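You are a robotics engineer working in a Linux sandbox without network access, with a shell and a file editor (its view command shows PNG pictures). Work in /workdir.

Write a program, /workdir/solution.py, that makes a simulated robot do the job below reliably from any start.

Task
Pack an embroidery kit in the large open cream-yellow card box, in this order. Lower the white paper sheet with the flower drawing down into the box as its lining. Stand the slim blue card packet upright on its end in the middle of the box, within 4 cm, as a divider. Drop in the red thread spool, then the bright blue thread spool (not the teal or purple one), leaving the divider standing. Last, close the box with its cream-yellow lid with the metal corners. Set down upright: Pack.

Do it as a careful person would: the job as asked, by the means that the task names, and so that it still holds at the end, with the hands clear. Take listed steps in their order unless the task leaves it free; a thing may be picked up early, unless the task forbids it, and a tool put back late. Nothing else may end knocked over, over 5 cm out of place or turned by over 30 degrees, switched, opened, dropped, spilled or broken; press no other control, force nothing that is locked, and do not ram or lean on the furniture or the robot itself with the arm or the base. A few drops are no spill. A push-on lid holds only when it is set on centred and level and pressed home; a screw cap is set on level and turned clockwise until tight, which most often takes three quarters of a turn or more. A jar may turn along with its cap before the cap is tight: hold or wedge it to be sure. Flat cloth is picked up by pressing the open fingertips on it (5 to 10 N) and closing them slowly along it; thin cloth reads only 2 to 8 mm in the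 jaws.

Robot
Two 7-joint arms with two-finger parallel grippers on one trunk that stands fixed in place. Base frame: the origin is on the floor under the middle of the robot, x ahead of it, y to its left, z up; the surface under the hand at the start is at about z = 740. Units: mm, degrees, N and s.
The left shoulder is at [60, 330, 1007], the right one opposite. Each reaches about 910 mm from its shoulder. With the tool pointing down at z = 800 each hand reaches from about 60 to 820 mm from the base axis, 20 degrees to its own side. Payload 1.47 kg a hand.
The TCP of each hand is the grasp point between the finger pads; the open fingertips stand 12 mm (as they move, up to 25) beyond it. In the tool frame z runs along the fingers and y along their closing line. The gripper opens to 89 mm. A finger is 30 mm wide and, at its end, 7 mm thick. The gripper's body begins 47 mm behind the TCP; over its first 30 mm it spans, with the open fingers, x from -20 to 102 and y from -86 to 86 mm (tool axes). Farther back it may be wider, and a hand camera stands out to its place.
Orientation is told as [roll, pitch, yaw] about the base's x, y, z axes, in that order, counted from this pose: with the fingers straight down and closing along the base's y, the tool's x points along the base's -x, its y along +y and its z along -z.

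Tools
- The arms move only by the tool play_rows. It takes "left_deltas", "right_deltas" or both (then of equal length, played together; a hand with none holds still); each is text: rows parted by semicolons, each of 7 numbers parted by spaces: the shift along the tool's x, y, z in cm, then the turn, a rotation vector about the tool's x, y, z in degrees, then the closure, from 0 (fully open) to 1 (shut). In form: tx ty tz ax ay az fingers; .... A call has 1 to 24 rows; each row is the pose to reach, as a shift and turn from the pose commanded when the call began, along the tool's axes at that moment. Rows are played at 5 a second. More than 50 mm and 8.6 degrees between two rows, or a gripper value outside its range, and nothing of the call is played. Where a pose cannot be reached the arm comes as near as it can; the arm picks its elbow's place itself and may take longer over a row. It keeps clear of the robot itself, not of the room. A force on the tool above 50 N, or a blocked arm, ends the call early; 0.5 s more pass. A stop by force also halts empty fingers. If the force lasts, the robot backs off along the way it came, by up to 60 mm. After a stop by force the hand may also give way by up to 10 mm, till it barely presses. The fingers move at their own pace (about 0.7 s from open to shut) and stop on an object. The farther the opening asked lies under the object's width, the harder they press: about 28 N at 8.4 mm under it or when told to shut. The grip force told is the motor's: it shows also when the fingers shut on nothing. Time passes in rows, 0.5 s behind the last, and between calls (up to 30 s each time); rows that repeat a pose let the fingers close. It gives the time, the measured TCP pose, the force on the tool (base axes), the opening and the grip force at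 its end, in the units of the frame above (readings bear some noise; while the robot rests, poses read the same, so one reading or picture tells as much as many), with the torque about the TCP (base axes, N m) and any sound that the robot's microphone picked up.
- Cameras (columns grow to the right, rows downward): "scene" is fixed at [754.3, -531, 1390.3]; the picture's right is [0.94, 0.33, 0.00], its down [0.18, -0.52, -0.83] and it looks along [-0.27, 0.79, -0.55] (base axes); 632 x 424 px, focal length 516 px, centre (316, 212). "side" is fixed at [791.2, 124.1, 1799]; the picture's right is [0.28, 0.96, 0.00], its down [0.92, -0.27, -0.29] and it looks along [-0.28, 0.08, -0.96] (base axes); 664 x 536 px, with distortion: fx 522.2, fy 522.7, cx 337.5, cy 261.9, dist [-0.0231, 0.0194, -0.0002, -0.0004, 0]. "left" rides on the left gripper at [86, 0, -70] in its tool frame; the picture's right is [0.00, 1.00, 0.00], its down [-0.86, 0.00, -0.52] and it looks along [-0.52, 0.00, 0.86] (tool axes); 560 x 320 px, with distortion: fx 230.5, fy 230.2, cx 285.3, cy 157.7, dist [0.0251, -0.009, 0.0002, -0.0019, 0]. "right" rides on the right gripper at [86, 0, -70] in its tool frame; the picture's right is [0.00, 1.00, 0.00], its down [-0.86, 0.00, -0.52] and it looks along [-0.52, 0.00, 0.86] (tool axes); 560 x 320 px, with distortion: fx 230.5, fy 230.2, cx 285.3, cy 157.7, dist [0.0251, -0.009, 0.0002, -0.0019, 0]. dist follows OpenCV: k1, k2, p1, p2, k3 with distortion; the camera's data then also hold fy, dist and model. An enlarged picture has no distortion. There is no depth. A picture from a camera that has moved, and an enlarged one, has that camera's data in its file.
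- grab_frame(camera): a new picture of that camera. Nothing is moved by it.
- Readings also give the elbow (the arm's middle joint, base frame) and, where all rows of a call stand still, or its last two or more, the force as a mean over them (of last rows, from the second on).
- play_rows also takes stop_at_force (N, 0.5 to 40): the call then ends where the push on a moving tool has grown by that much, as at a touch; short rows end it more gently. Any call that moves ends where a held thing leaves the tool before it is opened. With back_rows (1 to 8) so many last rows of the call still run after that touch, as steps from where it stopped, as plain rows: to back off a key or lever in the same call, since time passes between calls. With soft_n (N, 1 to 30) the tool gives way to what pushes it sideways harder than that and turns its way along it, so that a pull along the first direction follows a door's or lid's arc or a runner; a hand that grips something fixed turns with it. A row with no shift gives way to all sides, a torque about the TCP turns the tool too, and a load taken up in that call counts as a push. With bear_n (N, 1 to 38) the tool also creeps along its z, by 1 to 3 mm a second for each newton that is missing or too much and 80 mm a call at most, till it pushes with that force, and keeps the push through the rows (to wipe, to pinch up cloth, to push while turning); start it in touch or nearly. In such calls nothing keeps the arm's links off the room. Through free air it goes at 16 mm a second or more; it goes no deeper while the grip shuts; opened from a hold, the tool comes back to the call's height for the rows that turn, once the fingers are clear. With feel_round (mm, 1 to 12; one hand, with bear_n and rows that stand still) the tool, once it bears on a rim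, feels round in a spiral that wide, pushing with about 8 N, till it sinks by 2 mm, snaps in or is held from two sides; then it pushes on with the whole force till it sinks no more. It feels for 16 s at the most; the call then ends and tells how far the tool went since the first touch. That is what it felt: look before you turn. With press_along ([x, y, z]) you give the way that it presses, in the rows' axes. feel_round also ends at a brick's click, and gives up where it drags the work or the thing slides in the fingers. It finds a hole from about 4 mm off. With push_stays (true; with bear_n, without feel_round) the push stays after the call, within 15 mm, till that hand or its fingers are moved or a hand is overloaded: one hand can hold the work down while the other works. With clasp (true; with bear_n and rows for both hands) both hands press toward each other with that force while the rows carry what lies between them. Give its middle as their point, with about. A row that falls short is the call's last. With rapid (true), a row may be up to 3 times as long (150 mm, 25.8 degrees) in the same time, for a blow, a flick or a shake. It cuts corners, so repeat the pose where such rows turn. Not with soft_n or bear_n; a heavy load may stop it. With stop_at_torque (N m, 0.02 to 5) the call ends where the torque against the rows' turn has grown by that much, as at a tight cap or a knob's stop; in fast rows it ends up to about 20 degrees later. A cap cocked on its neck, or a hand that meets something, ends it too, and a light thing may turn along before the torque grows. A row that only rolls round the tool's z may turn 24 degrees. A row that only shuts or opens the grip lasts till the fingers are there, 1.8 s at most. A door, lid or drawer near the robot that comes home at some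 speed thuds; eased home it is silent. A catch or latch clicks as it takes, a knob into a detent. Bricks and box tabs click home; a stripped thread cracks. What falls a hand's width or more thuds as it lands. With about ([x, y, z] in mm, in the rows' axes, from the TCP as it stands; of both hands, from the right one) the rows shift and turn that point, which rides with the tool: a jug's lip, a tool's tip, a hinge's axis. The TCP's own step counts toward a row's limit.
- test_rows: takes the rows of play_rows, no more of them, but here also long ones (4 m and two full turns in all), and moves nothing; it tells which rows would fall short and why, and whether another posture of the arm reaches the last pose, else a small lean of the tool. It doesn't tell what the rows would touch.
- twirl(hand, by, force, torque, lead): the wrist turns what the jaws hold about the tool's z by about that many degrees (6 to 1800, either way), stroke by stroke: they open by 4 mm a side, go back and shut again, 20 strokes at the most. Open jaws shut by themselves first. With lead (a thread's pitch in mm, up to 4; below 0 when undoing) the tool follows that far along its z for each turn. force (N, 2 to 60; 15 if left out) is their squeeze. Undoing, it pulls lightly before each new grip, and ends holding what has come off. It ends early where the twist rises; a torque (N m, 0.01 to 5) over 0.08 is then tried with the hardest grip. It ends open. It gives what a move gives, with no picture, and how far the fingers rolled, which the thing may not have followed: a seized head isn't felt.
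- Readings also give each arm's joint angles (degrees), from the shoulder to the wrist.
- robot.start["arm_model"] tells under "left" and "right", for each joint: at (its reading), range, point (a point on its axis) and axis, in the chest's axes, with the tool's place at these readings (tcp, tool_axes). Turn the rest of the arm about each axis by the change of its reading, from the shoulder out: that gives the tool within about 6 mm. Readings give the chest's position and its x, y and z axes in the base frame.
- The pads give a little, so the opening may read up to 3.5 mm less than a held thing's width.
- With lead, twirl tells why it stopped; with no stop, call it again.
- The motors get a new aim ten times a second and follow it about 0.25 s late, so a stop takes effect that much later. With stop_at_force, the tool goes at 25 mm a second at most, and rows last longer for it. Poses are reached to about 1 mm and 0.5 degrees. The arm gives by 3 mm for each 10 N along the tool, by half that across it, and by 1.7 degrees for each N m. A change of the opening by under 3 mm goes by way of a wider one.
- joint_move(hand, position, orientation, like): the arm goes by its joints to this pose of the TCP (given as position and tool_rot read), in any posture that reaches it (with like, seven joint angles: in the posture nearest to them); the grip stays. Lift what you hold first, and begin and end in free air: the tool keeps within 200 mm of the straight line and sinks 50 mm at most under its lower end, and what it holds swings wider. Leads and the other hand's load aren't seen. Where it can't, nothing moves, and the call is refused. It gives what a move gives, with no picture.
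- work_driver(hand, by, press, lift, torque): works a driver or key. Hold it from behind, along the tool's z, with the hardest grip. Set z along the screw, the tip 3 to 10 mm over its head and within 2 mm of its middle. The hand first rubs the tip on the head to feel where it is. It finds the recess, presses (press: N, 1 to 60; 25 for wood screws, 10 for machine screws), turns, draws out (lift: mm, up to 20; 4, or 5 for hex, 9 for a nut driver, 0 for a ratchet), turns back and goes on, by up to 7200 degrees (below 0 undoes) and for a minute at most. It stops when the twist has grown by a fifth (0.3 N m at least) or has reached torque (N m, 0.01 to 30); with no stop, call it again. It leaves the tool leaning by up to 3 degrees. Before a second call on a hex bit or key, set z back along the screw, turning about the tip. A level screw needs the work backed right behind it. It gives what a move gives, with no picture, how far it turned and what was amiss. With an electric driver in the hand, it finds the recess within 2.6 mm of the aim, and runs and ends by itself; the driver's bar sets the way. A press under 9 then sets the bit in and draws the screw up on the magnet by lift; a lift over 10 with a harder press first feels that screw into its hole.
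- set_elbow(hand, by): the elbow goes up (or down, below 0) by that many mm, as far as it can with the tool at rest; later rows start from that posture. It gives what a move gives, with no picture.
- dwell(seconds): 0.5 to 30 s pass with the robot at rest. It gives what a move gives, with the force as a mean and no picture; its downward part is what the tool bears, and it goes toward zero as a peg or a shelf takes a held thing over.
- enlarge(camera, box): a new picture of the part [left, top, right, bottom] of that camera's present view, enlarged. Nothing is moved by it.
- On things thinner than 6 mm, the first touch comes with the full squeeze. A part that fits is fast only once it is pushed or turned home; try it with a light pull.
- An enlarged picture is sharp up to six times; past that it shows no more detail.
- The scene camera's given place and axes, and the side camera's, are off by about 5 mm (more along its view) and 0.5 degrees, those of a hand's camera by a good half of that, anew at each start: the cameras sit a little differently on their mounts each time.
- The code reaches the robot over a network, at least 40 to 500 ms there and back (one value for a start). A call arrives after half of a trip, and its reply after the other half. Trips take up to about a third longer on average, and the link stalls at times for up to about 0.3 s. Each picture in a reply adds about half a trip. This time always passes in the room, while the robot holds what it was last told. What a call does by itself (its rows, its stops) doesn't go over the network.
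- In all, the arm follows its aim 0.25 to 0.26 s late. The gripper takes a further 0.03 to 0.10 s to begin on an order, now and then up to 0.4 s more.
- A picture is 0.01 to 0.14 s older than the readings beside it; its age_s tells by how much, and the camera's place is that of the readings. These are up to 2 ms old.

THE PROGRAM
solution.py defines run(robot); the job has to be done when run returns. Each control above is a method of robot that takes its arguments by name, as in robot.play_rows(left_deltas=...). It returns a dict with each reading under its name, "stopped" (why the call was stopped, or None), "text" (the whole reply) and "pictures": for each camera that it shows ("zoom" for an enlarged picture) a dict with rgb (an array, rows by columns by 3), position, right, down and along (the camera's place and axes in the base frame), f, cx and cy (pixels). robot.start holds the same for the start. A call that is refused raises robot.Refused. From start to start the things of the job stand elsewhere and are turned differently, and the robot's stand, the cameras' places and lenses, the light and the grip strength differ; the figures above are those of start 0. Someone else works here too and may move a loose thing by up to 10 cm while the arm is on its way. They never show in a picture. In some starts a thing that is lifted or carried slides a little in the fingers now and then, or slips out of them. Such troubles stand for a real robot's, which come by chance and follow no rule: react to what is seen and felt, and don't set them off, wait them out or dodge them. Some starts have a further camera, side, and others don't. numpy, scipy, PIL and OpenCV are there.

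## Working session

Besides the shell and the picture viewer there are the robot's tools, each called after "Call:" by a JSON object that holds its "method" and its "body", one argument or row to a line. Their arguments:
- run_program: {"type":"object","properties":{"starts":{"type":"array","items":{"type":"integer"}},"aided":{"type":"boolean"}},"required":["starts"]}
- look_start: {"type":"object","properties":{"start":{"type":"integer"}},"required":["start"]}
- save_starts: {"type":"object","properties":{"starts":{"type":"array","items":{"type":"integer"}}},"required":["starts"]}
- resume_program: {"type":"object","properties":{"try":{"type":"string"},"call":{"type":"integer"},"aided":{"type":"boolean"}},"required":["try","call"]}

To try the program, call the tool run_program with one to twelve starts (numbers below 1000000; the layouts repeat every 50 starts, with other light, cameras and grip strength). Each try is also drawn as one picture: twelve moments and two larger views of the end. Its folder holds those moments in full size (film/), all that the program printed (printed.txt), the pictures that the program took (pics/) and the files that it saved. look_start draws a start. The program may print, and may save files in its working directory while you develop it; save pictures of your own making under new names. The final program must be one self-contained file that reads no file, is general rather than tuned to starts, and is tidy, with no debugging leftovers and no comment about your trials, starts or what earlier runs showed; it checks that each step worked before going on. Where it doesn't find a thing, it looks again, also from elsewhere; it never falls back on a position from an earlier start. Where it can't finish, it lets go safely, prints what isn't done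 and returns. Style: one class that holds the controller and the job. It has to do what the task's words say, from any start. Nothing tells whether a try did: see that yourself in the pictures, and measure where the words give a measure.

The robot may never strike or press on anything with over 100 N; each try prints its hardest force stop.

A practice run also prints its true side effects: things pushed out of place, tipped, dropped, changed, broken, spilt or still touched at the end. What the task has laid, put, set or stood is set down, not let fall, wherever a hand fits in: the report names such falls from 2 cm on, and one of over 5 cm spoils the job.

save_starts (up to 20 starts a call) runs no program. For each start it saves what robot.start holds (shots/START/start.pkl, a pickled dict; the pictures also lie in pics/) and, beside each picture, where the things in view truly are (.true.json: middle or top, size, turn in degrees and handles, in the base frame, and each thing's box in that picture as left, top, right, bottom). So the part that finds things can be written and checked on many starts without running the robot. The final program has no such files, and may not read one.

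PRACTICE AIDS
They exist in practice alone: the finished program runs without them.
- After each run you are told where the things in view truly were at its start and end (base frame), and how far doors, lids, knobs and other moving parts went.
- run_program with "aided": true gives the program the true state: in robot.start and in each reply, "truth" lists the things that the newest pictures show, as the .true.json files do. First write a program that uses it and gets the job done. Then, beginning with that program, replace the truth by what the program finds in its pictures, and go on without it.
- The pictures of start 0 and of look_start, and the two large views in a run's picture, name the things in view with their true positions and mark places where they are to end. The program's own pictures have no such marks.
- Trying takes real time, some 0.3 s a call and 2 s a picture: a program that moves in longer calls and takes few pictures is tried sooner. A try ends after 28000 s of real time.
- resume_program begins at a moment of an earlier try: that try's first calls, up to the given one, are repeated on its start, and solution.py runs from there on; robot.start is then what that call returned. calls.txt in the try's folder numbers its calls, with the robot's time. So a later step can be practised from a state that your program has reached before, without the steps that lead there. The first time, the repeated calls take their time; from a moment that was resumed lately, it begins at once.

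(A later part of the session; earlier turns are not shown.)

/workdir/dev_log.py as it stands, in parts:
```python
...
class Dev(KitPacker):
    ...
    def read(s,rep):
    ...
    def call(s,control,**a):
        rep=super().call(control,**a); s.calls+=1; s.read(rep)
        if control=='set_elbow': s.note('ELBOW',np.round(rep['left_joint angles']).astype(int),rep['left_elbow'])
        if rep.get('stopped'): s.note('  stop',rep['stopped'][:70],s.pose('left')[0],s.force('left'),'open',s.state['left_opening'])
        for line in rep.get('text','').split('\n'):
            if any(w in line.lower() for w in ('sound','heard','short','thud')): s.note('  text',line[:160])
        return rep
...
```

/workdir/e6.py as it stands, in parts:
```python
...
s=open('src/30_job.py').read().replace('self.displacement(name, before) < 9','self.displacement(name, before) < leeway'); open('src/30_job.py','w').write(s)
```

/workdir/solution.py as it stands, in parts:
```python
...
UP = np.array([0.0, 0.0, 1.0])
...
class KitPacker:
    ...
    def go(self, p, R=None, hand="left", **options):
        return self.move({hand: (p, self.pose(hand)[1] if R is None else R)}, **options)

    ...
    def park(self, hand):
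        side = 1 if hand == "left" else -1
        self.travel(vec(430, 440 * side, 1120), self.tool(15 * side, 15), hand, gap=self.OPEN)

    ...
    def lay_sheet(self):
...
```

Call:
{"method": "run_program", "body": {
  "starts": [86,56,38,34,114,72,50,51,53,55],
  "aided": true
}}

```text
start 86: the program ran to its end; ended at 151 s after 65 calls; force stops 0; side effects: none; picture: runs/056_start86/film.png
truly, at the start (base frame, mm): pattern sheet middle [480.0, 250.0, 740.0]; cream storage box middle [722.0, 145.0, 802.0], turned 179.0 degrees; bead pack middle [542.0, 538.0, 795.0], turned -124.0 degrees; cream storage box top [722.0, 145.0, 744.0], turned 179.0 degrees; thread spool middle [450.0, 400.0, 755.0], turned -105.0 degrees; thread spool middle [450.0, 480.0, 755.0], turned -105.0 degrees; cream storage box lid middle [430.0, -50.0, 835.0], turned 0.0 degrees; archive box lid middle [430.0, -50.0, 806.0], turned 0.0 degrees; archive box middle [430.0, -50.0, 778.0], turned 0.0 degrees
truly, at the end (base frame, mm): pattern sheet middle [483.0, 265.0, 742.0]; cream storage box middle [722.0, 145.0, 802.0], turned 179.0 degrees; bead pack middle [542.0, 538.0, 795.0], turned -124.0 degrees; cream storage box top [722.0, 145.0, 744.0], turned 179.0 degrees; thread spool middle [450.0, 400.0, 755.0], turned -105.0 degrees; thread spool middle [450.0, 480.0, 755.0], turned -105.0 degrees; cream storage box lid middle [430.0, -50.0, 835.0], turned 0.0 degrees; archive box lid middle [430.0, -50.0, 806.0], turned 0.0 degrees; archive box middle [430.0, -50.0, 778.0], turned 0.0 degrees

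start 56: the program ran to its end; ended at 131 s after 65 calls; force stops 0; side effects: none; picture: runs/056_start56/film.png
truly, at the start (base frame, mm): pattern sheet middle [430.0, 250.0, 740.0]; cream storage box middle [710.0, 131.0, 802.0], turned -179.0 degrees; bead pack middle [480.0, 507.0, 795.0], turned -162.0 degrees; cream storage box top [710.0, 131.0, 744.0], turned -179.0 degrees; thread spool middle [400.0, 400.0, 755.0], turned -105.0 degrees; thread spool middle [400.0, 480.0, 755.0], turned -105.0 degrees; cream storage box lid middle [380.0, -50.0, 835.0], turned 0.0 degrees; archive box lid middle [380.0, -50.0, 806.0], turned 0.0 degrees; archive box middle [380.0, -50.0, 778.0], turned 0.0 degrees; lint roller middle [560.0, 660.0, 766.0], turned -85.0 degrees; sponge middle [650.0, 610.0, 756.0]
truly, at the end (base frame, mm): pattern sheet middle [435.0, 271.0, 743.0]; cream storage box middle [710.0, 131.0, 802.0], turned -179.0 degrees; bead pack middle [480.0, 507.0, 795.0], turned -162.0 degrees; cream storage box top [710.0, 131.0, 744.0], turned -179.0 degrees; thread spool middle [400.0, 400.0, 755.0], turned -105.0 degrees; thread spool middle [400.0, 480.0, 755.0], turned -105.0 degrees; cream storage box lid middle [380.0, -50.0, 835.0], turned 0.0 degrees; lint roller middle [560.0, 660.0, 766.0], turned -85.0 degrees; archive box lid middle [380.0, -50.0, 806.0], turned 0.0 degrees; sponge middle [650.0, 610.0, 756.0]; embroidery hoop middle [773.0, 452.0, 744.0], turned 40.0 degrees; archive box middle [380.0, -50.0, 778.0], turned 0.0 degrees

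start 38: the program ran to its end; ended at 188 s after 87 calls; force stops 0; side effects: none; picture: runs/056_start38/film.png
truly, at the start (base frame, mm): pattern sheet middle [480.0, 250.0, 740.0]; cream storage box middle [740.0, 170.0, 802.0], turned 0.0 degrees; bead pack middle [584.0, 254.0, 795.0], turned 164.0 degrees; cream storage box top [740.0, 170.0, 744.0], turned 0.0 degrees; thread spool middle [450.0, 400.0, 755.0], turned -105.0 degrees; thread spool middle [450.0, 480.0, 755.0], turned -105.0 degrees; cream storage box lid middle [430.0, -50.0, 835.0], turned 0.0 degrees; archive box lid middle [430.0, -50.0, 806.0], turned 0.0 degrees; archive box middle [430.0, -50.0, 778.0], turned 0.0 degrees
truly, at the end (base frame, mm): pattern sheet middle [478.0, 266.0, 747.0]; cream storage box middle [740.0, 170.0, 802.0], turned 0.0 degrees; bead pack middle [584.0, 254.0, 795.0], turned 164.0 degrees; cream storage box top [740.0, 170.0, 744.0], turned 0.0 degrees; thread spool middle [450.0, 400.0, 755.0], turned -105.0 degrees; thread spool middle [450.0, 480.0, 755.0], turned -105.0 degrees; cream storage box lid middle [430.0, -50.0, 835.0], turned 0.0 degrees; lint roller middle [610.0, 660.0, 766.0], turned -85.0 degrees; archive box lid middle [430.0, -50.0, 806.0], turned 0.0 degrees; archive box middle [430.0, -50.0, 778.0], turned 0.0 degrees; sponge middle [700.0, 610.0, 756.0]

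start 34: the program ran to its end; ended at 133 s after 65 calls; force stops 0; side effects: none; picture: runs/056_start34/film.png
truly, at the start (base frame, mm): pattern sheet middle [380.0, 300.0, 740.0]; cream storage box middle [666.0, 186.0, 802.0], turned -176.0 degrees; bead pack middle [438.0, 657.0, 795.0], turned 4.0 degrees; cream storage box top [666.0, 186.0, 744.0], turned -176.0 degrees; thread spool middle [350.0, 450.0, 755.0], turned -105.0 degrees; thread spool middle [350.0, 530.0, 755.0], turned -105.0 degrees; cream storage box lid middle [330.0, 0.0, 835.0], turned 0.0 degrees; archive box lid middle [330.0, 0.0, 806.0], turned 0.0 degrees; archive box middle [330.0, 0.0, 778.0], turned 0.0 degrees
truly, at the end (base frame, mm): pattern sheet middle [393.0, 302.0, 745.0]; cream storage box middle [666.0, 186.0, 802.0], turned -176.0 degrees; bead pack middle [438.0, 657.0, 795.0], turned 4.0 degrees; cream storage box top [666.0, 186.0, 744.0], turned -176.0 degrees; thread spool middle [350.0, 450.0, 755.0], turned -105.0 degrees; thread spool middle [350.0, 530.0, 755.0], turned -105.0 degrees; cream storage box lid middle [330.0, 0.0, 835.0], turned 0.0 degrees; archive box lid middle [330.0, 0.0, 806.0], turned 0.0 degrees; lint roller middle [510.0, 710.0, 766.0], turned -85.0 degrees; archive box middle [330.0, 0.0, 778.0], turned 0.0 degrees

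start 114: the program ran to its end; ended at 127 s after 65 calls; force stops 0; side effects: none; picture: runs/056_start114/film.png
truly, at the start (base frame, mm): pattern sheet middle [430.0, 250.0, 740.0]; cream storage box middle [725.0, 139.0, 802.0], turned 2.0 degrees; bead pack middle [542.0, 355.0, 795.0], turned -104.0 degrees; cream storage box top [725.0, 139.0, 744.0], turned 2.0 degrees; thread spool middle [400.0, 400.0, 755.0], turned -105.0 degrees; thread spool middle [400.0, 480.0, 755.0], turned -105.0 degrees; cream storage box lid middle [380.0, -50.0, 835.0], turned 0.0 degrees; archive box lid middle [380.0, -50.0, 806.0], turned 0.0 degrees; archive box middle [380.0, -50.0, 778.0], turned 0.0 degrees
truly, at the end (base frame, mm): pattern sheet middle [421.0, 253.0, 745.0]; cream storage box middle [725.0, 139.0, 802.0], turned 2.0 degrees; bead pack middle [542.0, 355.0, 795.0], turned -104.0 degrees; cream storage box top [725.0, 139.0, 744.0], turned 2.0 degrees; thread spool middle [400.0, 400.0, 755.0], turned -105.0 degrees; thread spool middle [400.0, 480.0, 755.0], turned -105.0 degrees; cream storage box lid middle [380.0, -50.0, 835.0], turned 0.0 degrees; archive box lid middle [380.0, -50.0, 806.0], turned 0.0 degrees; archive box middle [380.0, -50.0, 778.0], turned 0.0 degrees

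start 72: the program ran to its end; ended at 141 s after 65 calls; force stops 0; side effects: none; picture: runs/056_start72/film.png
truly, at the start (base frame, mm): pattern sheet middle [430.0, 200.0, 740.0]; cream storage box middle [698.0, 75.0, 802.0], turned 168.0 degrees; bead pack middle [502.0, 465.0, 795.0], turned -145.0 degrees; cream storage box top [698.0, 75.0, 744.0], turned 168.0 degrees; thread spool middle [400.0, 350.0, 755.0], turned -105.0 degrees; thread spool middle [400.0, 430.0, 755.0], turned -105.0 degrees; cream storage box lid middle [380.0, -100.0, 835.0], turned 0.0 degrees; archive box lid middle [380.0, -100.0, 806.0], turned 0.0 degrees; archive box middle [380.0, -100.0, 778.0], turned 0.0 degrees; lint roller middle [560.0, 610.0, 766.0], turned -85.0 degrees; sponge middle [650.0, 560.0, 756.0]
truly, at the end (base frame, mm): pattern sheet middle [433.0, 218.0, 743.0]; cream storage box middle [698.0, 75.0, 802.0], turned 168.0 degrees; bead pack middle [502.0, 465.0, 795.0], turned -145.0 degrees; cream storage box top [698.0, 75.0, 744.0], turned 168.0 degrees; thread spool middle [400.0, 350.0, 755.0], turned -105.0 degrees; thread spool middle [400.0, 430.0, 755.0], turned -105.0 degrees; cream storage box lid middle [380.0, -100.0, 835.0], turned 0.0 degrees; lint roller middle [560.0, 610.0, 766.0], turned -85.0 degrees; archive box lid middle [380.0, -100.0, 806.0], turned 0.0 degrees; sponge middle [650.0, 560.0, 756.0]; embroidery hoop middle [773.0, 402.0, 744.0], turned 40.0 degrees; archive box middle [380.0, -100.0, 778.0], turned 0.0 degrees

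start 50: the program ran to its end; ended at 140 s after 66 calls; force stops 0; side effects: none; picture: runs/056_start50/film.png
truly, at the start (base frame, mm): pattern sheet middle [480.0, 300.0, 740.0]; cream storage box middle [740.0, 220.0, 802.0], turned 0.0 degrees; bead pack middle [566.0, 535.0, 795.0], turned 170.0 degrees; cream storage box top [740.0, 220.0, 744.0], turned 0.0 degrees; thread spool middle [450.0, 450.0, 755.0], turned -105.0 degrees; thread spool middle [450.0, 530.0, 755.0], turned -105.0 degrees; cream storage box lid middle [430.0, 0.0, 835.0], turned 0.0 degrees; archive box lid middle [430.0, 0.0, 806.0], turned 0.0 degrees; archive box middle [430.0, 0.0, 778.0], turned 0.0 degrees
truly, at the end (base frame, mm): pattern sheet middle [483.0, 311.0, 744.0]; cream storage box middle [740.0, 220.0, 802.0], turned 0.0 degrees; bead pack middle [566.0, 535.0, 795.0], turned 170.0 degrees; cream storage box top [740.0, 220.0, 744.0], turned 0.0 degrees; thread spool middle [450.0, 450.0, 755.0], turned -105.0 degrees; thread spool middle [450.0, 530.0, 755.0], turned -105.0 degrees; cream storage box lid middle [430.0, 0.0, 835.0], turned 0.0 degrees; archive box lid middle [430.0, 0.0, 806.0], turned 0.0 degrees; archive box middle [430.0, 0.0, 778.0], turned 0.0 degrees

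start 51: the program ran to its end; ended at 216 s after 88 calls; force stops 0; side effects: none; picture: runs/056_start51/film.png
truly, at the start (base frame, mm): pattern sheet middle [480.0, 250.0, 740.0]; cream storage box middle [729.0, 134.0, 802.0], turned 13.0 degrees; bead pack middle [428.0, 536.0, 795.0], turned 161.0 degrees; cream storage box top [729.0, 134.0, 744.0], turned 13.0 degrees; thread spool middle [450.0, 400.0, 755.0], turned -105.0 degrees; thread spool middle [450.0, 480.0, 755.0], turned -105.0 degrees; cream storage box lid middle [430.0, -50.0, 835.0], turned 0.0 degrees; archive box lid middle [430.0, -50.0, 806.0], turned 0.0 degrees; archive box middle [430.0, -50.0, 778.0], turned 0.0 degrees
truly, at the end (base frame, mm): pattern sheet middle [479.0, 267.0, 744.0]; cream storage box middle [729.0, 134.0, 802.0], turned 13.0 degrees; bead pack middle [428.0, 536.0, 795.0], turned 161.0 degrees; cream storage box top [729.0, 134.0, 744.0], turned 13.0 degrees; thread spool middle [450.0, 400.0, 755.0], turned -105.0 degrees; thread spool middle [450.0, 480.0, 755.0], turned -105.0 degrees; cream storage box lid middle [430.0, -50.0, 835.0], turned 0.0 degrees; archive box lid middle [430.0, -50.0, 806.0], turned 0.0 degrees; archive box middle [430.0, -50.0, 778.0], turned 0.0 degrees

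start 53: the program ran to its end; ended at 156 s after 65 calls; force stops 0; side effects: none; picture: runs/056_start53/film.png
truly, at the start (base frame, mm): pattern sheet middle [430.0, 300.0, 740.0]; cream storage box middle [694.0, 172.0, 802.0], turned -6.0 degrees; bead pack middle [317.0, 538.0, 795.0], turned 60.0 degrees; cream storage box top [694.0, 172.0, 744.0], turned -6.0 degrees; thread spool middle [400.0, 450.0, 755.0], turned -105.0 degrees; thread spool middle [400.0, 530.0, 755.0], turned -105.0 degrees; cream storage box lid middle [380.0, 0.0, 835.0], turned 0.0 degrees; archive box lid middle [380.0, 0.0, 806.0], turned 0.0 degrees; archive box middle [380.0, 0.0, 778.0], turned 0.0 degrees; lint roller middle [560.0, 710.0, 766.0], turned -85.0 degrees
truly, at the end (base frame, mm): pattern sheet middle [434.0, 310.0, 745.0]; cream storage box middle [694.0, 172.0, 802.0], turned -6.0 degrees; bead pack middle [317.0, 538.0, 795.0], turned 60.0 degrees; cream storage box top [694.0, 172.0, 744.0], turned -6.0 degrees; thread spool middle [400.0, 450.0, 755.0], turned -105.0 degrees; thread spool middle [400.0, 530.0, 755.0], turned -105.0 degrees; cream storage box lid middle [380.0, 0.0, 835.0], turned 0.0 degrees; archive box lid middle [380.0, 0.0, 806.0], turned 0.0 degrees; archive box middle [380.0, 0.0, 778.0], turned 0.0 degrees

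start 55: the program ran to its end; ended at 140 s after 65 calls; force stops 0; side effects: none; picture: runs/056_start55/film.png
truly, at the start (base frame, mm): pattern sheet middle [480.0, 250.0, 740.0]; cream storage box middle [755.0, 142.0, 802.0], turned -176.0 degrees; bead pack middle [660.0, 473.0, 795.0], turned 117.0 degrees; cream storage box top [755.0, 142.0, 744.0], turned -176.0 degrees; thread spool middle [450.0, 400.0, 755.0], turned -105.0 degrees; thread spool middle [450.0, 480.0, 755.0], turned -105.0 degrees; cream storage box lid middle [430.0, -50.0, 835.0], turned 0.0 degrees; archive box lid middle [430.0, -50.0, 806.0], turned 0.0 degrees; archive box middle [430.0, -50.0, 778.0], turned 0.0 degrees
truly, at the end (base frame, mm): pattern sheet middle [485.0, 273.0, 749.0]; cream storage box middle [755.0, 142.0, 802.0], turned -176.0 degrees; bead pack middle [660.0, 473.0, 795.0], turned 117.0 degrees; cream storage box top [755.0, 142.0, 744.0], turned -176.0 degrees; thread spool middle [450.0, 400.0, 755.0], turned -105.0 degrees; thread spool middle [450.0, 480.0, 755.0], turned -105.0 degrees; cream storage box lid middle [430.0, -50.0, 835.0], turned 0.0 degrees; lint roller middle [610.0, 660.0, 766.0], turned -85.0 degrees; archive box lid middle [430.0, -50.0, 806.0], turned 0.0 degrees; sponge middle [700.0, 610.0, 756.0]; embroidery hoop middle [823.0, 452.0, 744.0], turned 40.0 degrees; archive box middle [430.0, -50.0, 778.0], turned 0.0 degrees
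```

```bash
cd /workdir; for r in -1.8 -0.9 +0.0 +1.5; do echo "roll $r:"; grep -h "RES r$r" runs/056_*/log.txt | awk '{printf "%s,%s  ", $5,$6}'; echo; done; for r in runs/056_*; do grep -h RES $r/log.txt | awk '{printf "%s:%s ", substr($4,2),substr($6,2)}'; echo; done
```

```text
roll -1.8:
M-28/-18,h33>4  M-33/5,h21>21  M-26/-2,h29>25  M-28/-13,h14>5  M-24/-16,h33>14  M-28/2,h25>16  M-21/1,h14>6  M-33/-9,h54>27  M-29/2,h30>25  M-22/-7,h14>5  M-26/0,h14>5  M-28/-7,h15>10  M-28/5,h14>6  M-26/14,h14>6  M-27/0,h15>8  M-28/-13,h14>5  M-32/-10,h14>5  M-26/0,h15>12  M-26/-2,h14>4  M-23/6,h14>6  M-24/-11,h13>15  M-29/1,h14>11  M-24/3,h17>11  M-28/0,h15>11  M-27/0,h14>7  M-30/-10,h12>6  M-28/-9,h13>7  M-25/1,h15>8  M-25/3,h15>8  M-31/-1,h15>8  
roll -0.9:
M-31/-17,h26>22  M-30/-10,h26>21  M-27/-24,h22>25  M-27/0,h14>5  M-37/-22,h22>11  M-29/-13,h30>12  M-31/-6,h10>1  M-25/-15,h14>6  M-37/-19,h33>27  M-25/-19,h13>5  M-27/-5,h14>10  M-35/-2,h14>10  M-25/-6,h14>6  M-31/-19,h12>6  M-26/0,h13>8  M-34/-24,h11>5  M-31/-9,h15>5  M-28/0,h14>11  M-25/-2,h13>7  M-27/-17,h26>15  M-30/1,h13>16  M-32/-28,h10>11  M-34/-14,h12>11  M-24/0,h14>11  M-31/-21,h13>6  M-30/-15,h12>6  M-26/0,h14>7  M-26/0,h14>8  M-28/-25,h8>8  M-28/-3,h14>8  
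roll +0.0:
M-11/-22,h21>21  M-14/-24,h20>21  M-10/-19,h25>25  M-24/-17,h11>1  M-20/-25,h11>11  M-19/-24,h24>11  M-22/-17,h12>2  M-16/-22,h10>6  M-12/-23,h30>27  M-6/-22,h11>5  M-14/-23,h12>10  M-26/-25,h10>10  M-16/-13,h12>6  M-23/-25,h11>6  M-27/-22,h11>8  M-16/-24,h11>1  M-21/-20,h12>5  M-17/-21,h12>5  M-23/-12,h27>6  M-14/-23,h10>15  M-22/-24,h10>17  M-18/-23,h10>1  M-26/-24,h12>11  M-17/-22,h11>10  M-19/-21,h11>1  M-21/-20,h10>6  M-27/-23,h9>6  M-30/-23,h11>8  M-21/-21,h12>8  M-22/-18,h11>8  
roll +1.5:
M11/14,h21>21  M27/-4,h20>21  M5/-1,h23>25  M16/14,h12>1  M24/15,h29>12  M21/9,h24>14  M17/4,h7>2  M8/10,h7>6  M15/19,h34>27  M27/4,h11>5  M16/7,h12>10  M12/2,h10>10  M27/22,h1>1  M4/9,h10>6  M19/-10,h12>8  M22/17,h6>1  M18/12,h9>5  M10/15,h11>5  M27/-6,h13>8  M22/0,h12>15  M10/27,h10>17  M25/15,h10>1  M3/19,h20>11  M14/13,h11>11  M17/20,h9>1  M32/4,h8>6  M19/-7,h11>7  M22/27,h9>1  M24/5,h12>8  M13/17,h8>9  
-1.8:33>4 -0.9:26>22 +0.0:21>21 +1.5:21>21 -1.8:21>21 -0.9:26>21 +0.0:20>21 +1.5:20>21 -1.8:29>25 -0.9:22>25 +0.0:25>25 +1.5:23>25 
+0.0:11>1 +1.5:12>1 -1.8:14>5 -0.9:14>5 +0.0:11>11 +1.5:29>12 -1.8:33>14 -0.9:22>11 +0.0:24>11 +1.5:24>14 -1.8:25>16 -0.9:30>12 
-0.9:10>1 +0.0:12>2 +1.5:7>2 -1.8:14>6 -0.9:14>6 +0.0:10>6 +1.5:7>6 -1.8:54>27 -0.9:33>27 +0.0:30>27 +1.5:34>27 -1.8:30>25 
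-1.8:14>5 -0.9:13>5 +0.0:11>5 +1.5:11>5 -1.8:14>5 -0.9:14>10 +0.0:12>10 +1.5:12>10 -1.8:15>10 -0.9:14>10 +0.0:10>10 +1.5:10>10 
+1.5:1>1 -1.8:14>6 -0.9:14>6 +0.0:12>6 +1.5:10>6 -1.8:14>6 -0.9:12>6 +0.0:11>6 +1.5:12>8 -1.8:15>8 -0.9:13>8 +0.0:11>8 
+0.0:11>1 +1.5:6>1 -1.8:14>5 -0.9:11>5 +0.0:12>5 +1.5:9>5 -1.8:14>5 -0.9:15>5 +0.0:12>5 +1.5:11>5 -1.8:15>12 -0.9:14>11 
-1.8:14>4 -0.9:13>7 +0.0:27>6 +1.5:13>8 -1.8:14>6 -0.9:26>15 +0.0:10>15 +1.5:12>15 -1.8:13>15 -0.9:13>16 +0.0:10>17 +1.5:10>17 
+0.0:10>1 +1.5:10>1 -1.8:14>11 -0.9:10>11 +0.0:12>11 +1.5:20>11 -1.8:17>11 -0.9:12>11 +0.0:11>10 +1.5:11>11 -1.8:15>11 -0.9:14>11 
+0.0:11>1 +1.5:9>1 -1.8:14>7 -0.9:13>6 +0.0:10>6 +1.5:8>6 -1.8:12>6 -0.9:12>6 +0.0:9>6 +1.5:11>7 -1.8:13>7 -0.9:14>7 
+1.5:9>1 -1.8:15>8 -0.9:14>8 +0.0:11>8 +1.5:12>8 -1.8:15>8 -0.9:8>8 +0.0:12>8 +1.5:8>9 -1.8:15>8 -0.9:14>8 +0.0:11>8 
```

```bash
cd /workdir; cat > x17.py <<'E'

class Exp(Dev):
    def h(s): return s.raw['sheet']['top_z']-744
    def shot(s,tag):
        v=s.call('enlarge',camera='left',box=[190,110,380,230])['pictures']['zoom']['rgb']; cv2.imwrite('z_%s.png'%tag,cv2.resize(v[:,:,::-1],(380,240)))
    def lower_into_box(s,*a):
        s.place=super().lower_into_box(*a); return s.place
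    def pinch(s,g):
        s.side=g.side; return super().pinch(g)
def run(robot):
    d=Exp(robot); d.park('right'); d.attempts['sheet']=1; d.tolerance=2
    for n,t in d.truth.items(): d.things[n]=Record(p=t.p.copy(),R=t.R,yaw=t.yaw)
    d.lay_sheet(); P=d.place; out=['laid %d'%d.h()]
    y=P.R[:,1]*d.side  # toward the sheet's body
    d.go(P.p+UP*70,P.R,gap=0); d.shot('0')
    for i,o in enumerate((0,12,-12)):
        q=P.p+y*o
        d.go(q+UP*50,P.R,gap=0); d.go(q-UP*25,P.R,step=5,stop_at_force=6); a=d.h()
        d.go(P.p+UP*70,P.R,step=10); out.append('%d>%d'%(a,d.h())); d.shot(str(i+1))
    print(*out)
E
cat src/*.py dev_log.py x17.py > solution.py
```

```text
(no output)
```

Call:
{"method": "run_program", "body": {
  "starts": [86,88,56,114,112],
  "aided": true
}}

```text
start 86: the program ran to its end; ended at 95 s after 34 calls; force stops 0; side effects: none; picture: runs/057_start86/film.png
truly, at the start (base frame, mm): pattern sheet middle [480.0, 250.0, 740.0]; cream storage box middle [722.0, 145.0, 802.0], turned 179.0 degrees; bead pack middle [542.0, 538.0, 795.0], turned -124.0 degrees; cream storage box top [722.0, 145.0, 744.0], turned 179.0 degrees; thread spool middle [450.0, 400.0, 755.0], turned -105.0 degrees; thread spool middle [450.0, 480.0, 755.0], turned -105.0 degrees; cream storage box lid middle [430.0, -50.0, 835.0], turned 0.0 degrees; archive box lid middle [430.0, -50.0, 806.0], turned 0.0 degrees; archive box middle [430.0, -50.0, 778.0], turned 0.0 degrees
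truly, at the end (base frame, mm): pattern sheet middle [707.0, 141.0, 747.0]; cream storage box middle [722.0, 145.0, 802.0], turned 179.0 degrees; bead pack middle [542.0, 538.0, 795.0], turned -124.0 degrees; cream storage box top [722.0, 145.0, 744.0], turned 179.0 degrees; thread spool middle [450.0, 400.0, 755.0], turned -105.0 degrees; thread spool middle [450.0, 480.0, 755.0], turned -105.0 degrees; cream storage box lid middle [430.0, -50.0, 835.0], turned 0.0 degrees; bobbin middle [925.0, 305.0, 746.0], turned -90.0 degrees; bobbin middle [915.0, 350.0, 746.0], turned -90.0 degrees; thread spool middle [970.0, 250.0, 768.0], turned -90.0 degrees; embroidery hoop middle [823.0, 452.0, 744.0], turned 40.0 degrees; thread spool middle [990.0, 305.0, 768.0], turned -90.0 degrees; teal iron dial middle [996.0, 52.0, 830.0], turned to 0.0 degrees (shut 0.0, open 270.0); thread spool middle [975.0, 360.0, 768.0], turned -90.0 degrees; teal iron middle [996.0, 52.0, 824.0], turned 82.0 degrees; teal iron rest middle [995.0, 50.0, 746.0], turned -90.0 degrees
truly, parts that move: teal iron dial turns from 0 (shut) to 270 (open) degrees: 0 at the start, 0 to 0 on the way, 0 at the end
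laid 18 20>20 9>20 11>11

start 88: the program ran to its end; ended at 89 s after 35 calls; force stops 0; side effects: none; picture: runs/057_start88/film.png
truly, at the start (base frame, mm): pattern sheet middle [480.0, 250.0, 740.0]; cream storage box middle [740.0, 170.0, 802.0], turned 0.0 degrees; bead pack middle [584.0, 254.0, 795.0], turned 164.0 degrees; cream storage box top [740.0, 170.0, 744.0], turned 0.0 degrees; thread spool middle [450.0, 400.0, 755.0], turned -105.0 degrees; thread spool middle [450.0, 480.0, 755.0], turned -105.0 degrees; cream storage box lid middle [430.0, -50.0, 835.0], turned 0.0 degrees; archive box lid middle [430.0, -50.0, 806.0], turned 0.0 degrees; archive box middle [430.0, -50.0, 778.0], turned 0.0 degrees
truly, at the end (base frame, mm): pattern sheet middle [730.0, 168.0, 750.0]; cream storage box middle [740.0, 170.0, 802.0], turned 0.0 degrees; bead pack middle [584.0, 254.0, 795.0], turned 164.0 degrees; cream storage box top [740.0, 170.0, 744.0], turned 0.0 degrees; thread spool middle [450.0, 400.0, 755.0], turned -105.0 degrees; thread spool middle [450.0, 480.0, 755.0], turned -105.0 degrees; cream storage box lid middle [430.0, -50.0, 835.0], turned 0.0 degrees; bobbin middle [925.0, 305.0, 746.0], turned -90.0 degrees; bobbin middle [915.0, 350.0, 746.0], turned -90.0 degrees; thread spool middle [970.0, 250.0, 768.0], turned -90.0 degrees; embroidery hoop middle [823.0, 452.0, 744.0], turned 40.0 degrees; thread spool middle [990.0, 305.0, 768.0], turned -90.0 degrees; thread spool middle [975.0, 360.0, 768.0], turned -90.0 degrees; teal iron dial middle [996.0, 52.0, 830.0], turned to 0.0 degrees (shut 0.0, open 270.0); teal iron middle [996.0, 52.0, 824.0], turned 82.0 degrees; teal iron rest middle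 [995.0, 50.0, 746.0], turned -90.0 degrees
truly, parts that move: teal iron dial turns from 0 (shut) to 270 (open) degrees: 0 at the start, 0 to 0 on the way, 0 at the end
laid 27 69>32 38>32 61>32

start 56: the program ran to its end; ended at 93 s after 36 calls; force stops 0; side effects: none; picture: runs/057_start56/film.png
truly, at the start (base frame, mm): pattern sheet middle [430.0, 250.0, 740.0]; cream storage box middle [710.0, 131.0, 802.0], turned -179.0 degrees; bead pack middle [480.0, 507.0, 795.0], turned -162.0 degrees; cream storage box top [710.0, 131.0, 744.0], turned -179.0 degrees; thread spool middle [400.0, 400.0, 755.0], turned -105.0 degrees; thread spool middle [400.0, 480.0, 755.0], turned -105.0 degrees; cream storage box lid middle [380.0, -50.0, 835.0], turned 0.0 degrees; archive box lid middle [380.0, -50.0, 806.0], turned 0.0 degrees; archive box middle [380.0, -50.0, 778.0], turned 0.0 degrees; lint roller middle [560.0, 660.0, 766.0], turned -85.0 degrees; sponge middle [650.0, 610.0, 756.0]
truly, at the end (base frame, mm): pattern sheet middle [700.0, 122.0, 749.0]; cream storage box middle [710.0, 131.0, 802.0], turned -179.0 degrees; bead pack middle [480.0, 507.0, 795.0], turned -162.0 degrees; cream storage box top [710.0, 131.0, 744.0], turned -179.0 degrees; thread spool middle [400.0, 400.0, 755.0], turned -105.0 degrees; thread spool middle [400.0, 480.0, 755.0], turned -105.0 degrees; cream storage box lid middle [380.0, -50.0, 835.0], turned 0.0 degrees; bobbin middle [875.0, 305.0, 746.0], turned -90.0 degrees; thread spool middle [920.0, 250.0, 768.0], turned -90.0 degrees; bobbin middle [865.0, 350.0, 746.0], turned -90.0 degrees; teal iron dial middle [946.0, 52.0, 830.0], turned to 0.0 degrees (shut 0.0,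 open 270.0); teal iron middle [946.0, 52.0, 824.0], turned 82.0 degrees; thread spool middle [940.0, 305.0, 768.0], turned -90.0 degrees; teal iron rest middle [945.0, 50.0, 746.0], turned -90.0 degrees; thread spool middle [925.0, 360.0, 768.0], turned -90.0 degrees; embroidery hoop middle [773.0, 452.0, 744.0], turned 40.0 degrees
truly, parts that move: teal iron dial turns from 0 (shut) to 270 (open) degrees: 0 at the start, 0 to 0 on the way, 0 at the end
laid 24 78>26 59>24 55>24

start 114: the program crashed; ended at 38 s after 14 calls; force stops 0; side effects: none; picture: runs/057_start114/film.png
truly, at the start (base frame, mm): pattern sheet middle [430.0, 250.0, 740.0]; cream storage box middle [725.0, 139.0, 802.0], turned 2.0 degrees; bead pack middle [542.0, 355.0, 795.0], turned -104.0 degrees; cream storage box top [725.0, 139.0, 744.0], turned 2.0 degrees; thread spool middle [400.0, 400.0, 755.0], turned -105.0 degrees; thread spool middle [400.0, 480.0, 755.0], turned -105.0 degrees; cream storage box lid middle [380.0, -50.0, 835.0], turned 0.0 degrees; archive box lid middle [380.0, -50.0, 806.0], turned 0.0 degrees; archive box middle [380.0, -50.0, 778.0], turned 0.0 degrees
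truly, at the end (base frame, mm): pattern sheet middle [425.0, 259.0, 748.0]; cream storage box middle [725.0, 139.0, 802.0], turned 2.0 degrees; bead pack middle [542.0, 355.0, 795.0], turned -104.0 degrees; cream storage box top [725.0, 139.0, 744.0], turned 2.0 degrees; thread spool middle [400.0, 400.0, 755.0], turned -105.0 degrees; thread spool middle [400.0, 480.0, 755.0], turned -105.0 degrees; cream storage box lid middle [380.0, -50.0, 835.0], turned 0.0 degrees; archive box lid middle [380.0, -50.0, 806.0], turned 0.0 degrees; lint roller middle [560.0, 660.0, 766.0], turned -85.0 degrees; archive box middle [380.0, -50.0, 778.0], turned 0.0 degrees; sponge middle [650.0, 610.0, 756.0]; embroidery hoop middle [773.0, 452.0, 744.0], turned 40.0 degrees
Traceback (most recent call last):
  File "solution.py", line 1367, in run
    d.lay_sheet(); P=d.place; out=['laid %d'%d.h()]
                     ^^^^^^^
AttributeError: 'Exp' object has no attribute 'place'. Did you mean: 'pack'?

start 112: the program ran to its end; ended at 92 s after 37 calls; force stops 0; side effects: none; picture: runs/057_start112/film.png
truly, at the start (base frame, mm): pattern sheet middle [430.0, 250.0, 740.0]; cream storage box middle [690.0, 170.0, 802.0], turned 0.0 degrees; bead pack middle [565.0, 494.0, 795.0], turned -44.0 degrees; cream storage box top [690.0, 170.0, 744.0], turned 0.0 degrees; thread spool middle [400.0, 400.0, 755.0], turned -105.0 degrees; thread spool middle [400.0, 480.0, 755.0], turned -105.0 degrees; cream storage box lid middle [380.0, -50.0, 835.0], turned 0.0 degrees; archive box lid middle [380.0, -50.0, 806.0], turned 0.0 degrees; lint roller middle [560.0, 660.0, 766.0], turned -85.0 degrees; archive box middle [380.0, -50.0, 778.0],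 turned 0.0 degrees
truly, at the end (base frame, mm): pattern sheet middle [672.0, 167.0, 748.0]; cream storage box middle [690.0, 170.0, 802.0], turned 0.0 degrees; bead pack middle [565.0, 494.0, 795.0], turned -44.0 degrees; cream storage box top [690.0, 170.0, 744.0], turned 0.0 degrees; thread spool middle [400.0, 400.0, 755.0], turned -105.0 degrees; thread spool middle [400.0, 480.0, 755.0], turned -105.0 degrees; cream storage box lid middle [380.0, -50.0, 835.0], turned 0.0 degrees; bobbin middle [875.0, 305.0, 746.0], turned -90.0 degrees; bobbin middle [865.0, 350.0, 746.0], turned -90.0 degrees; thread spool middle [920.0, 250.0, 768.0], turned -90.0 degrees; embroidery hoop middle [773.0, 452.0, 744.0], turned 40.0 degrees; thread spool middle [940.0, 305.0, 768.0], turned -90.0 degrees; thread spool middle [925.0, 360.0, 768.0], turned -90.0 degrees; teal iron dial middle [946.0, 52.0, 830.0], turned to 0.0 degrees (shut 0.0, open 270.0); teal iron middle [946.0, 52.0, 824.0], turned 82.0 degrees; teal iron rest middle [945.0, 50.0, 746.0], turned -90.0 degrees
truly, parts that move: teal iron dial turns from 0 (shut) to 270 (open) degrees: 0 at the start, 0 to 0 on the way, 0 at the end
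laid 17 15>20 12>20 13>20
```

```bash
cd /workdir; grep -v TRUE runs/057_start114/log.txt | sed 's/  */ /g' | cut -c1-170; grep TRUE runs/057_start114/log.txt | grep sheet | sed 's/  */ /g'; python - <<'E'
import glob,re,os
tot=0
for r in sorted(glob.glob('runs/0[2-5]*_start*')):
    if not os.path.exists(r+'/log.txt'): continue
    L=open(r+'/log.txt').read().split('\n'); last=''; out=[]
    full=any('nest' in l for l in L) and any('pinch' in l for l in L)
    if not full: continue
    tot+=1
    for l in L:
        m=re.search(r'plan (pinch the sheet|grasp the \w+)',l)
        if m: last=m.group(1).split()[-1]
        if 'carry [' in l: last='lid'
        if 'nest (' in l: last='released'
        if 'left the tool' in l and last!='released': out.append(last)
    if out: print(r[5:],out)
print(tot)
E
```

```text
 6.7 #2 plan pinch the sheet [425.7 309.6 760.8] head -4 lean 0 gap 66 cost 7.11 room 17.14 cpu 0.02
 13.3 #5 see sheet [1] [428.3 252.7 740. ] 3 m 0.75 s 1.0 err [-1.7 2.9 0. -0.6] cpu 1.52
 22.7 #8 stop stopped in row 5 (left hand): the force on the tool changed by as much [424.8 309.8 760.8] [-0.3 0.2 1.2] open 65.7
 29.6 #10 stop stopped in row 15 (left hand): the held thing left the tool; the comma [425.4 309.6 766.5] [-0.3 -0.5 0.5] open 12.1
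 31.2 #11 pinch 66 False 2.8
 0.0 #0 TRUE sheet [430. 249.8 740. ] 4.09 tilt 1.0
 29.6 #10 TRUE sheet [418.8 262.8 745. ] 81.44 tilt 23.0
 31.2 #11 TRUE sheet [420.5 264.2 740. ] 89.54 tilt 46.0
 34.0 #12 TRUE sheet [423. 258.2 740. ] 89.18 tilt 27.0
020_start23 ['lid']
025_start13 ['packet']
025_start3 ['packet']
030_start18 ['packet', 'packet']
030_start31 ['packet']
045_start38 ['packet', 'packet', 'packet']
046_start52 ['packet', 'packet', 'packet', 'packet']
046_start54 ['packet']
053_start116 ['packet', 'packet', 'packet', 'packet']
61
```

```bash
cd /workdir; for f in x2 x3 x4 x5 x6 x7 x9 x10 x12 x13 x14 x15; do echo "== $f $(stat -c %y $f.py | cut -c12-16)"; grep -v '^\s*$' $f.py | head -7 | cut -c1-170; done
```

```text
== x2 21:57
def run(robot):
    d=Dev(robot); d.done=set(d.CONTENTS)
    d.SIZE=dict(d.SIZE)
    d.CONTENTS=()
    d.things['sheet']=Record(p=vec(450,300,740),R=np.eye(3),yaw=0)
    try: d.work()
    except Exception as e:
== x3 23:23
def run(robot):
    d=Dev(robot); np.set_printoptions(precision=0,suppress=True,linewidth=200)
    d.things=dict(d.truth); d.tolerance=2; b0=d.truth['box']; out=[]
    def rep(tag):
        t=d.raw['sheet']; p,R=d.pose('left'); C=np.array(t['corners']); c=(C-p)@R; y=np.sort(c[:,1])
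        out.append('%s z%d h%d %d/%d/%d/%d'%(tag,C[:,2].min()-744,t['top_z']-744,*y))
    g=d.plan_pinch(); d.travel(g.p+UP*100,g.R,gap=89); d.pinch(g,56); d.carrying='sheet'
== x4 00:06
def run(robot):
    d=Dev(robot); np.set_printoptions(precision=0,suppress=True,linewidth=200)
    d.things=dict(d.truth); d.tolerance=2; b0=d.truth['box']; out=[]
    def rep(tag):
        t=d.raw['sheet']; p,R=d.pose('left'); C=np.array(t['corners']); c=(C-p)@R; y=np.sort(c[:,1]); z=np.sort(C[:,2]-744)
        out.append('%s z%d..%d top%d y%d/%d/%d/%d'%(tag,z[0],z[-1],t['top_z']-744,*y))
    g=d.plan_pinch(); d.travel(g.p+UP*100,g.R,gap=89); d.pinch(g,56); d.carrying='sheet'
== x5 00:10
PROFILES={'B':([34,41,45,60,80,89],[46,42,33,18,5,3]),
          'C':([34,41,45,60,80,89],[46,42,34,24,13,10]),
          'A':([34,42,60,80,89],[35,31,17,3,1.5])}
ORDER='BCBC'
def run(robot):
    d=Dev(robot); np.set_printoptions(precision=0,suppress=True,linewidth=200)
    d.things=dict(d.truth); d.tolerance=2
== x6 00:21
PROFILES={'B':([34,41,45,60,80,89],[46,42,33,18,5,3]),
          'C':([34,41,45,60,80,89],[46,42,34,24,13,10]),
          'A':([34,42,60,80,89],[35,31,17,3,1.5])}
PROFILES['D']=([34,41,45,60,80,89],[41,34,28,16,3,1.5])
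ORDER='DDDD'
def run(robot):
    d=Dev(robot); np.set_printoptions(precision=0,suppress=True,linewidth=200)
== x7 00:26
def run(robot):
    d=Dev(robot); np.set_printoptions(precision=0,suppress=True,linewidth=200)
    d.things=dict(d.truth); d.tolerance=2
    d.look=lambda *a,**k:None; d.drawings=lambda v:[]
    out=[]; b0=d.truth['box']; want=PITCH(b0)
    choose=d.choose
    d.choose=lambda o,pr,what:choose([x for x in o if 'lower' not in what or abs(np.linalg.norm(d.lean_and_heading(x.R)[0])-want)<1],pr,what)
== x9 01:58
def run(robot):
    d=Dev(robot); d.things=dict(d.truth); d.tolerance=2; T=d.truth['packet']; d.grip(0)
    d.park('right'); ims=[]
    for side in (0,180):
        n=yawed(T.yaw+side)[:,1]; best=None
        for tilt,spin in product((35,45),range(0,360,10)):
            look=-(n*np.sin(np.radians(tilt))+UP*np.cos(np.radians(tilt)))
== x10 02:14
def run(robot):
    d=Dev(robot); np.set_printoptions(precision=1,suppress=True); d.things=dict(d.truth); d.tolerance=2; d.spare_place=d.things['sheet'].p
    d.recognise=lambda n,v:True; d.look=lambda *a,**k:None
    g=d.pick('packet',d.plan_packet); b=d.things['box']
    R=turned(vec(0,0,0))@d.tool(b.yaw%180-90 if b.yaw%180>45 else 90); R=turned(R[:,0]*20)@R
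    d.travel(d.box_point(0,0,900),R); d.grip(70); d.call('dwell',seconds=1); d.rise(990); print(d.truth['packet'].p-b.p,d.truth['packet'].tilt); d.carrying=None
    if d.truth['packet'].p[2]>757: return
== x12 02:54
Z0=(3,6,10,14,19,24,30,36,45,60,80)
S={'0':(56,Z0,[56-22*np.interp(z,[6,14,24,45],[0,.25,.55,1]) for z in Z0]),
   '1':(56,(2,4,7,10,13,17,21,26,32,40,50,65,80),(56,52.8,49.6,46.4,43.2,40,36.8,33.6,33.6,33.6,33.6,33.6,33.6)),
   '2':(50,(2,4,7,10,13,17,21,26,32,40,50,65,80),(50,46.8,43.6,40.4,37.2,34,34,34,34,34,34,34,34))}
def run(robot):
    d=Dev(robot); np.set_printoptions(precision=1,suppress=True,linewidth=200); V=variant(robot)
    d.things=dict(d.truth); d.tolerance=2; out=[V]
== x13 03:08
def run(robot):
    d=Dev(robot); np.set_printoptions(precision=0,suppress=True,linewidth=200); V=variant(robot)
    mode,inset,g0=V.split('/'); inset=float(inset); g0=float(g0)
    d.things=dict(d.truth); d.tolerance=2; out=[V]; S=d.things['sheet']; B=d.things['box']
    def rep(tag,corners=True):
        t=d.raw['sheet']; p,R=d.pose('left'); tip=p+R[:,2]*d.fingertip(d.state['left_opening'])
        c=(np.array(t['corners'])-tip)@R*vec(1,side,1); c=c[np.argsort(np.linalg.norm(c,axis=1))]
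== x14 03:59
class Only(Dev):
    def pack(s): pass
    def close_box(s): pass
    def calibrate(s,S):
        old=dict(s.mount); out=[]
        for keep in ((0,1,2),(0,1,2,3),(0,1,2,4),(0,1,2,3,4)):
            s.mount=dict(old); s.tolerance=4.0
== x15 04:39
class Exp(Dev):
    def truthy(s):
        s.look(); t=s.raw['packet']; return np.array(t['centre'],float)
    def work(s):
        s.park('right'); s.survey()
        g=s.pick('packet',s.plan_packet); c=s.box_point(0,0,0)
        s.travel(vec(c[0]-30,c[1],990),s.tool(0,0)); s.go(vec(c[0]-30,c[1],850),s.tool(0,30),step=10); s.grip(60); s.carrying=None; s.call('dwell',seconds=1); s.rise()
```

```bash
cd /workdir; rm -rf src_v4; cp -r src src_v4; cat x8.py; cat ed.py; cat src/*.py | awk 'length>120' | wc -l;  cat src/*.py | awk 'length>110' | wc -l; which black pyflakes flake8 pycodestyle autopep8 yapf ruff
```

```text
class Fault(Dev):
    dropped=False
    def pick(s,name,plan):
        g=super().pick(name,plan)
        if g and not s.dropped:
            s.dropped=True; rng=np.random.default_rng(int(s.truth['box'].p.sum()+s.truth['packet'].p.sum())+SEED)
            p,R=s.pose('left'); q=p+(s.box_point(0,0,990)-p)*rng.uniform(*RANGE); R=turned(rng.uniform(-7,7,3))@yawed(rng.uniform(-40,40))@R
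            s.travel(q,R); s.grip(60); s.grip(0)
            t=s.truth['packet']; b=s.truth['box']; print('landed',t.p,np.round((t.p-b.p)@b.R),'tilt',t.tilt); s.note('DROPPED'); return None
        return g
    def survey(s):
        super().survey(); s.CONTENTS=('sheet','packet')
    def close_box(s):
        s.done.add('lid'); t=s.truth['packet']; print('end',np.round(t.p-s.truth['box'].p),'tilt',t.tilt,'sheet',np.round(s.truth['sheet'].p-s.truth['box'].p),s.truth['sheet'].tilt,s.attempts)
SEED=0; RANGE=(0.3,1.05)
def run(robot):
    d=Fault(robot)
    try: d.work()
    except Exception as e:
        d.note(traceback.format_exc()); print('CRASH',repr(e))
def sub(f,a,b,n=1):
    f=f if '/' in f or f.startswith('dev') else 'src/'+f
    s=open(f).read(); assert a in s,(f,a); open(f,'w').write(s.replace(a,b) if n==0 else s.replace(a,b,n))
def between(f,a,b,new):
    f=f if '/' in f or f.startswith('dev') else 'src/'+f
    s=open(f).read(); i=s.index(a); j=s.index(b,i+1) if b else len(s); open(f,'w').write(s[:i]+new+s[j:])
34
97which: no black in (/usr/local/sbin:/usr/local/bin:/usr/sbin:/usr/bin:/sbin:/bin)
which: no pyflakes in (/usr/local/sbin:/usr/local/bin:/usr/sbin:/usr/bin:/sbin:/bin)
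which: no flake8 in (/usr/local/sbin:/usr/local/bin:/usr/sbin:/usr/bin:/sbin:/bin)
which: no pycodestyle in (/usr/local/sbin:/usr/local/bin:/usr/sbin:/usr/bin:/sbin:/bin)
which: no autopep8 in (/usr/local/sbin:/usr/local/bin:/usr/sbin:/usr/bin:/sbin:/bin)
which: no yapf in (/usr/local/sbin:/usr/local/bin:/usr/sbin:/usr/bin:/sbin:/bin)
which: no ruff in (/usr/local/sbin:/usr/local/bin:/usr/sbin:/usr/bin:/sbin:/bin)
```

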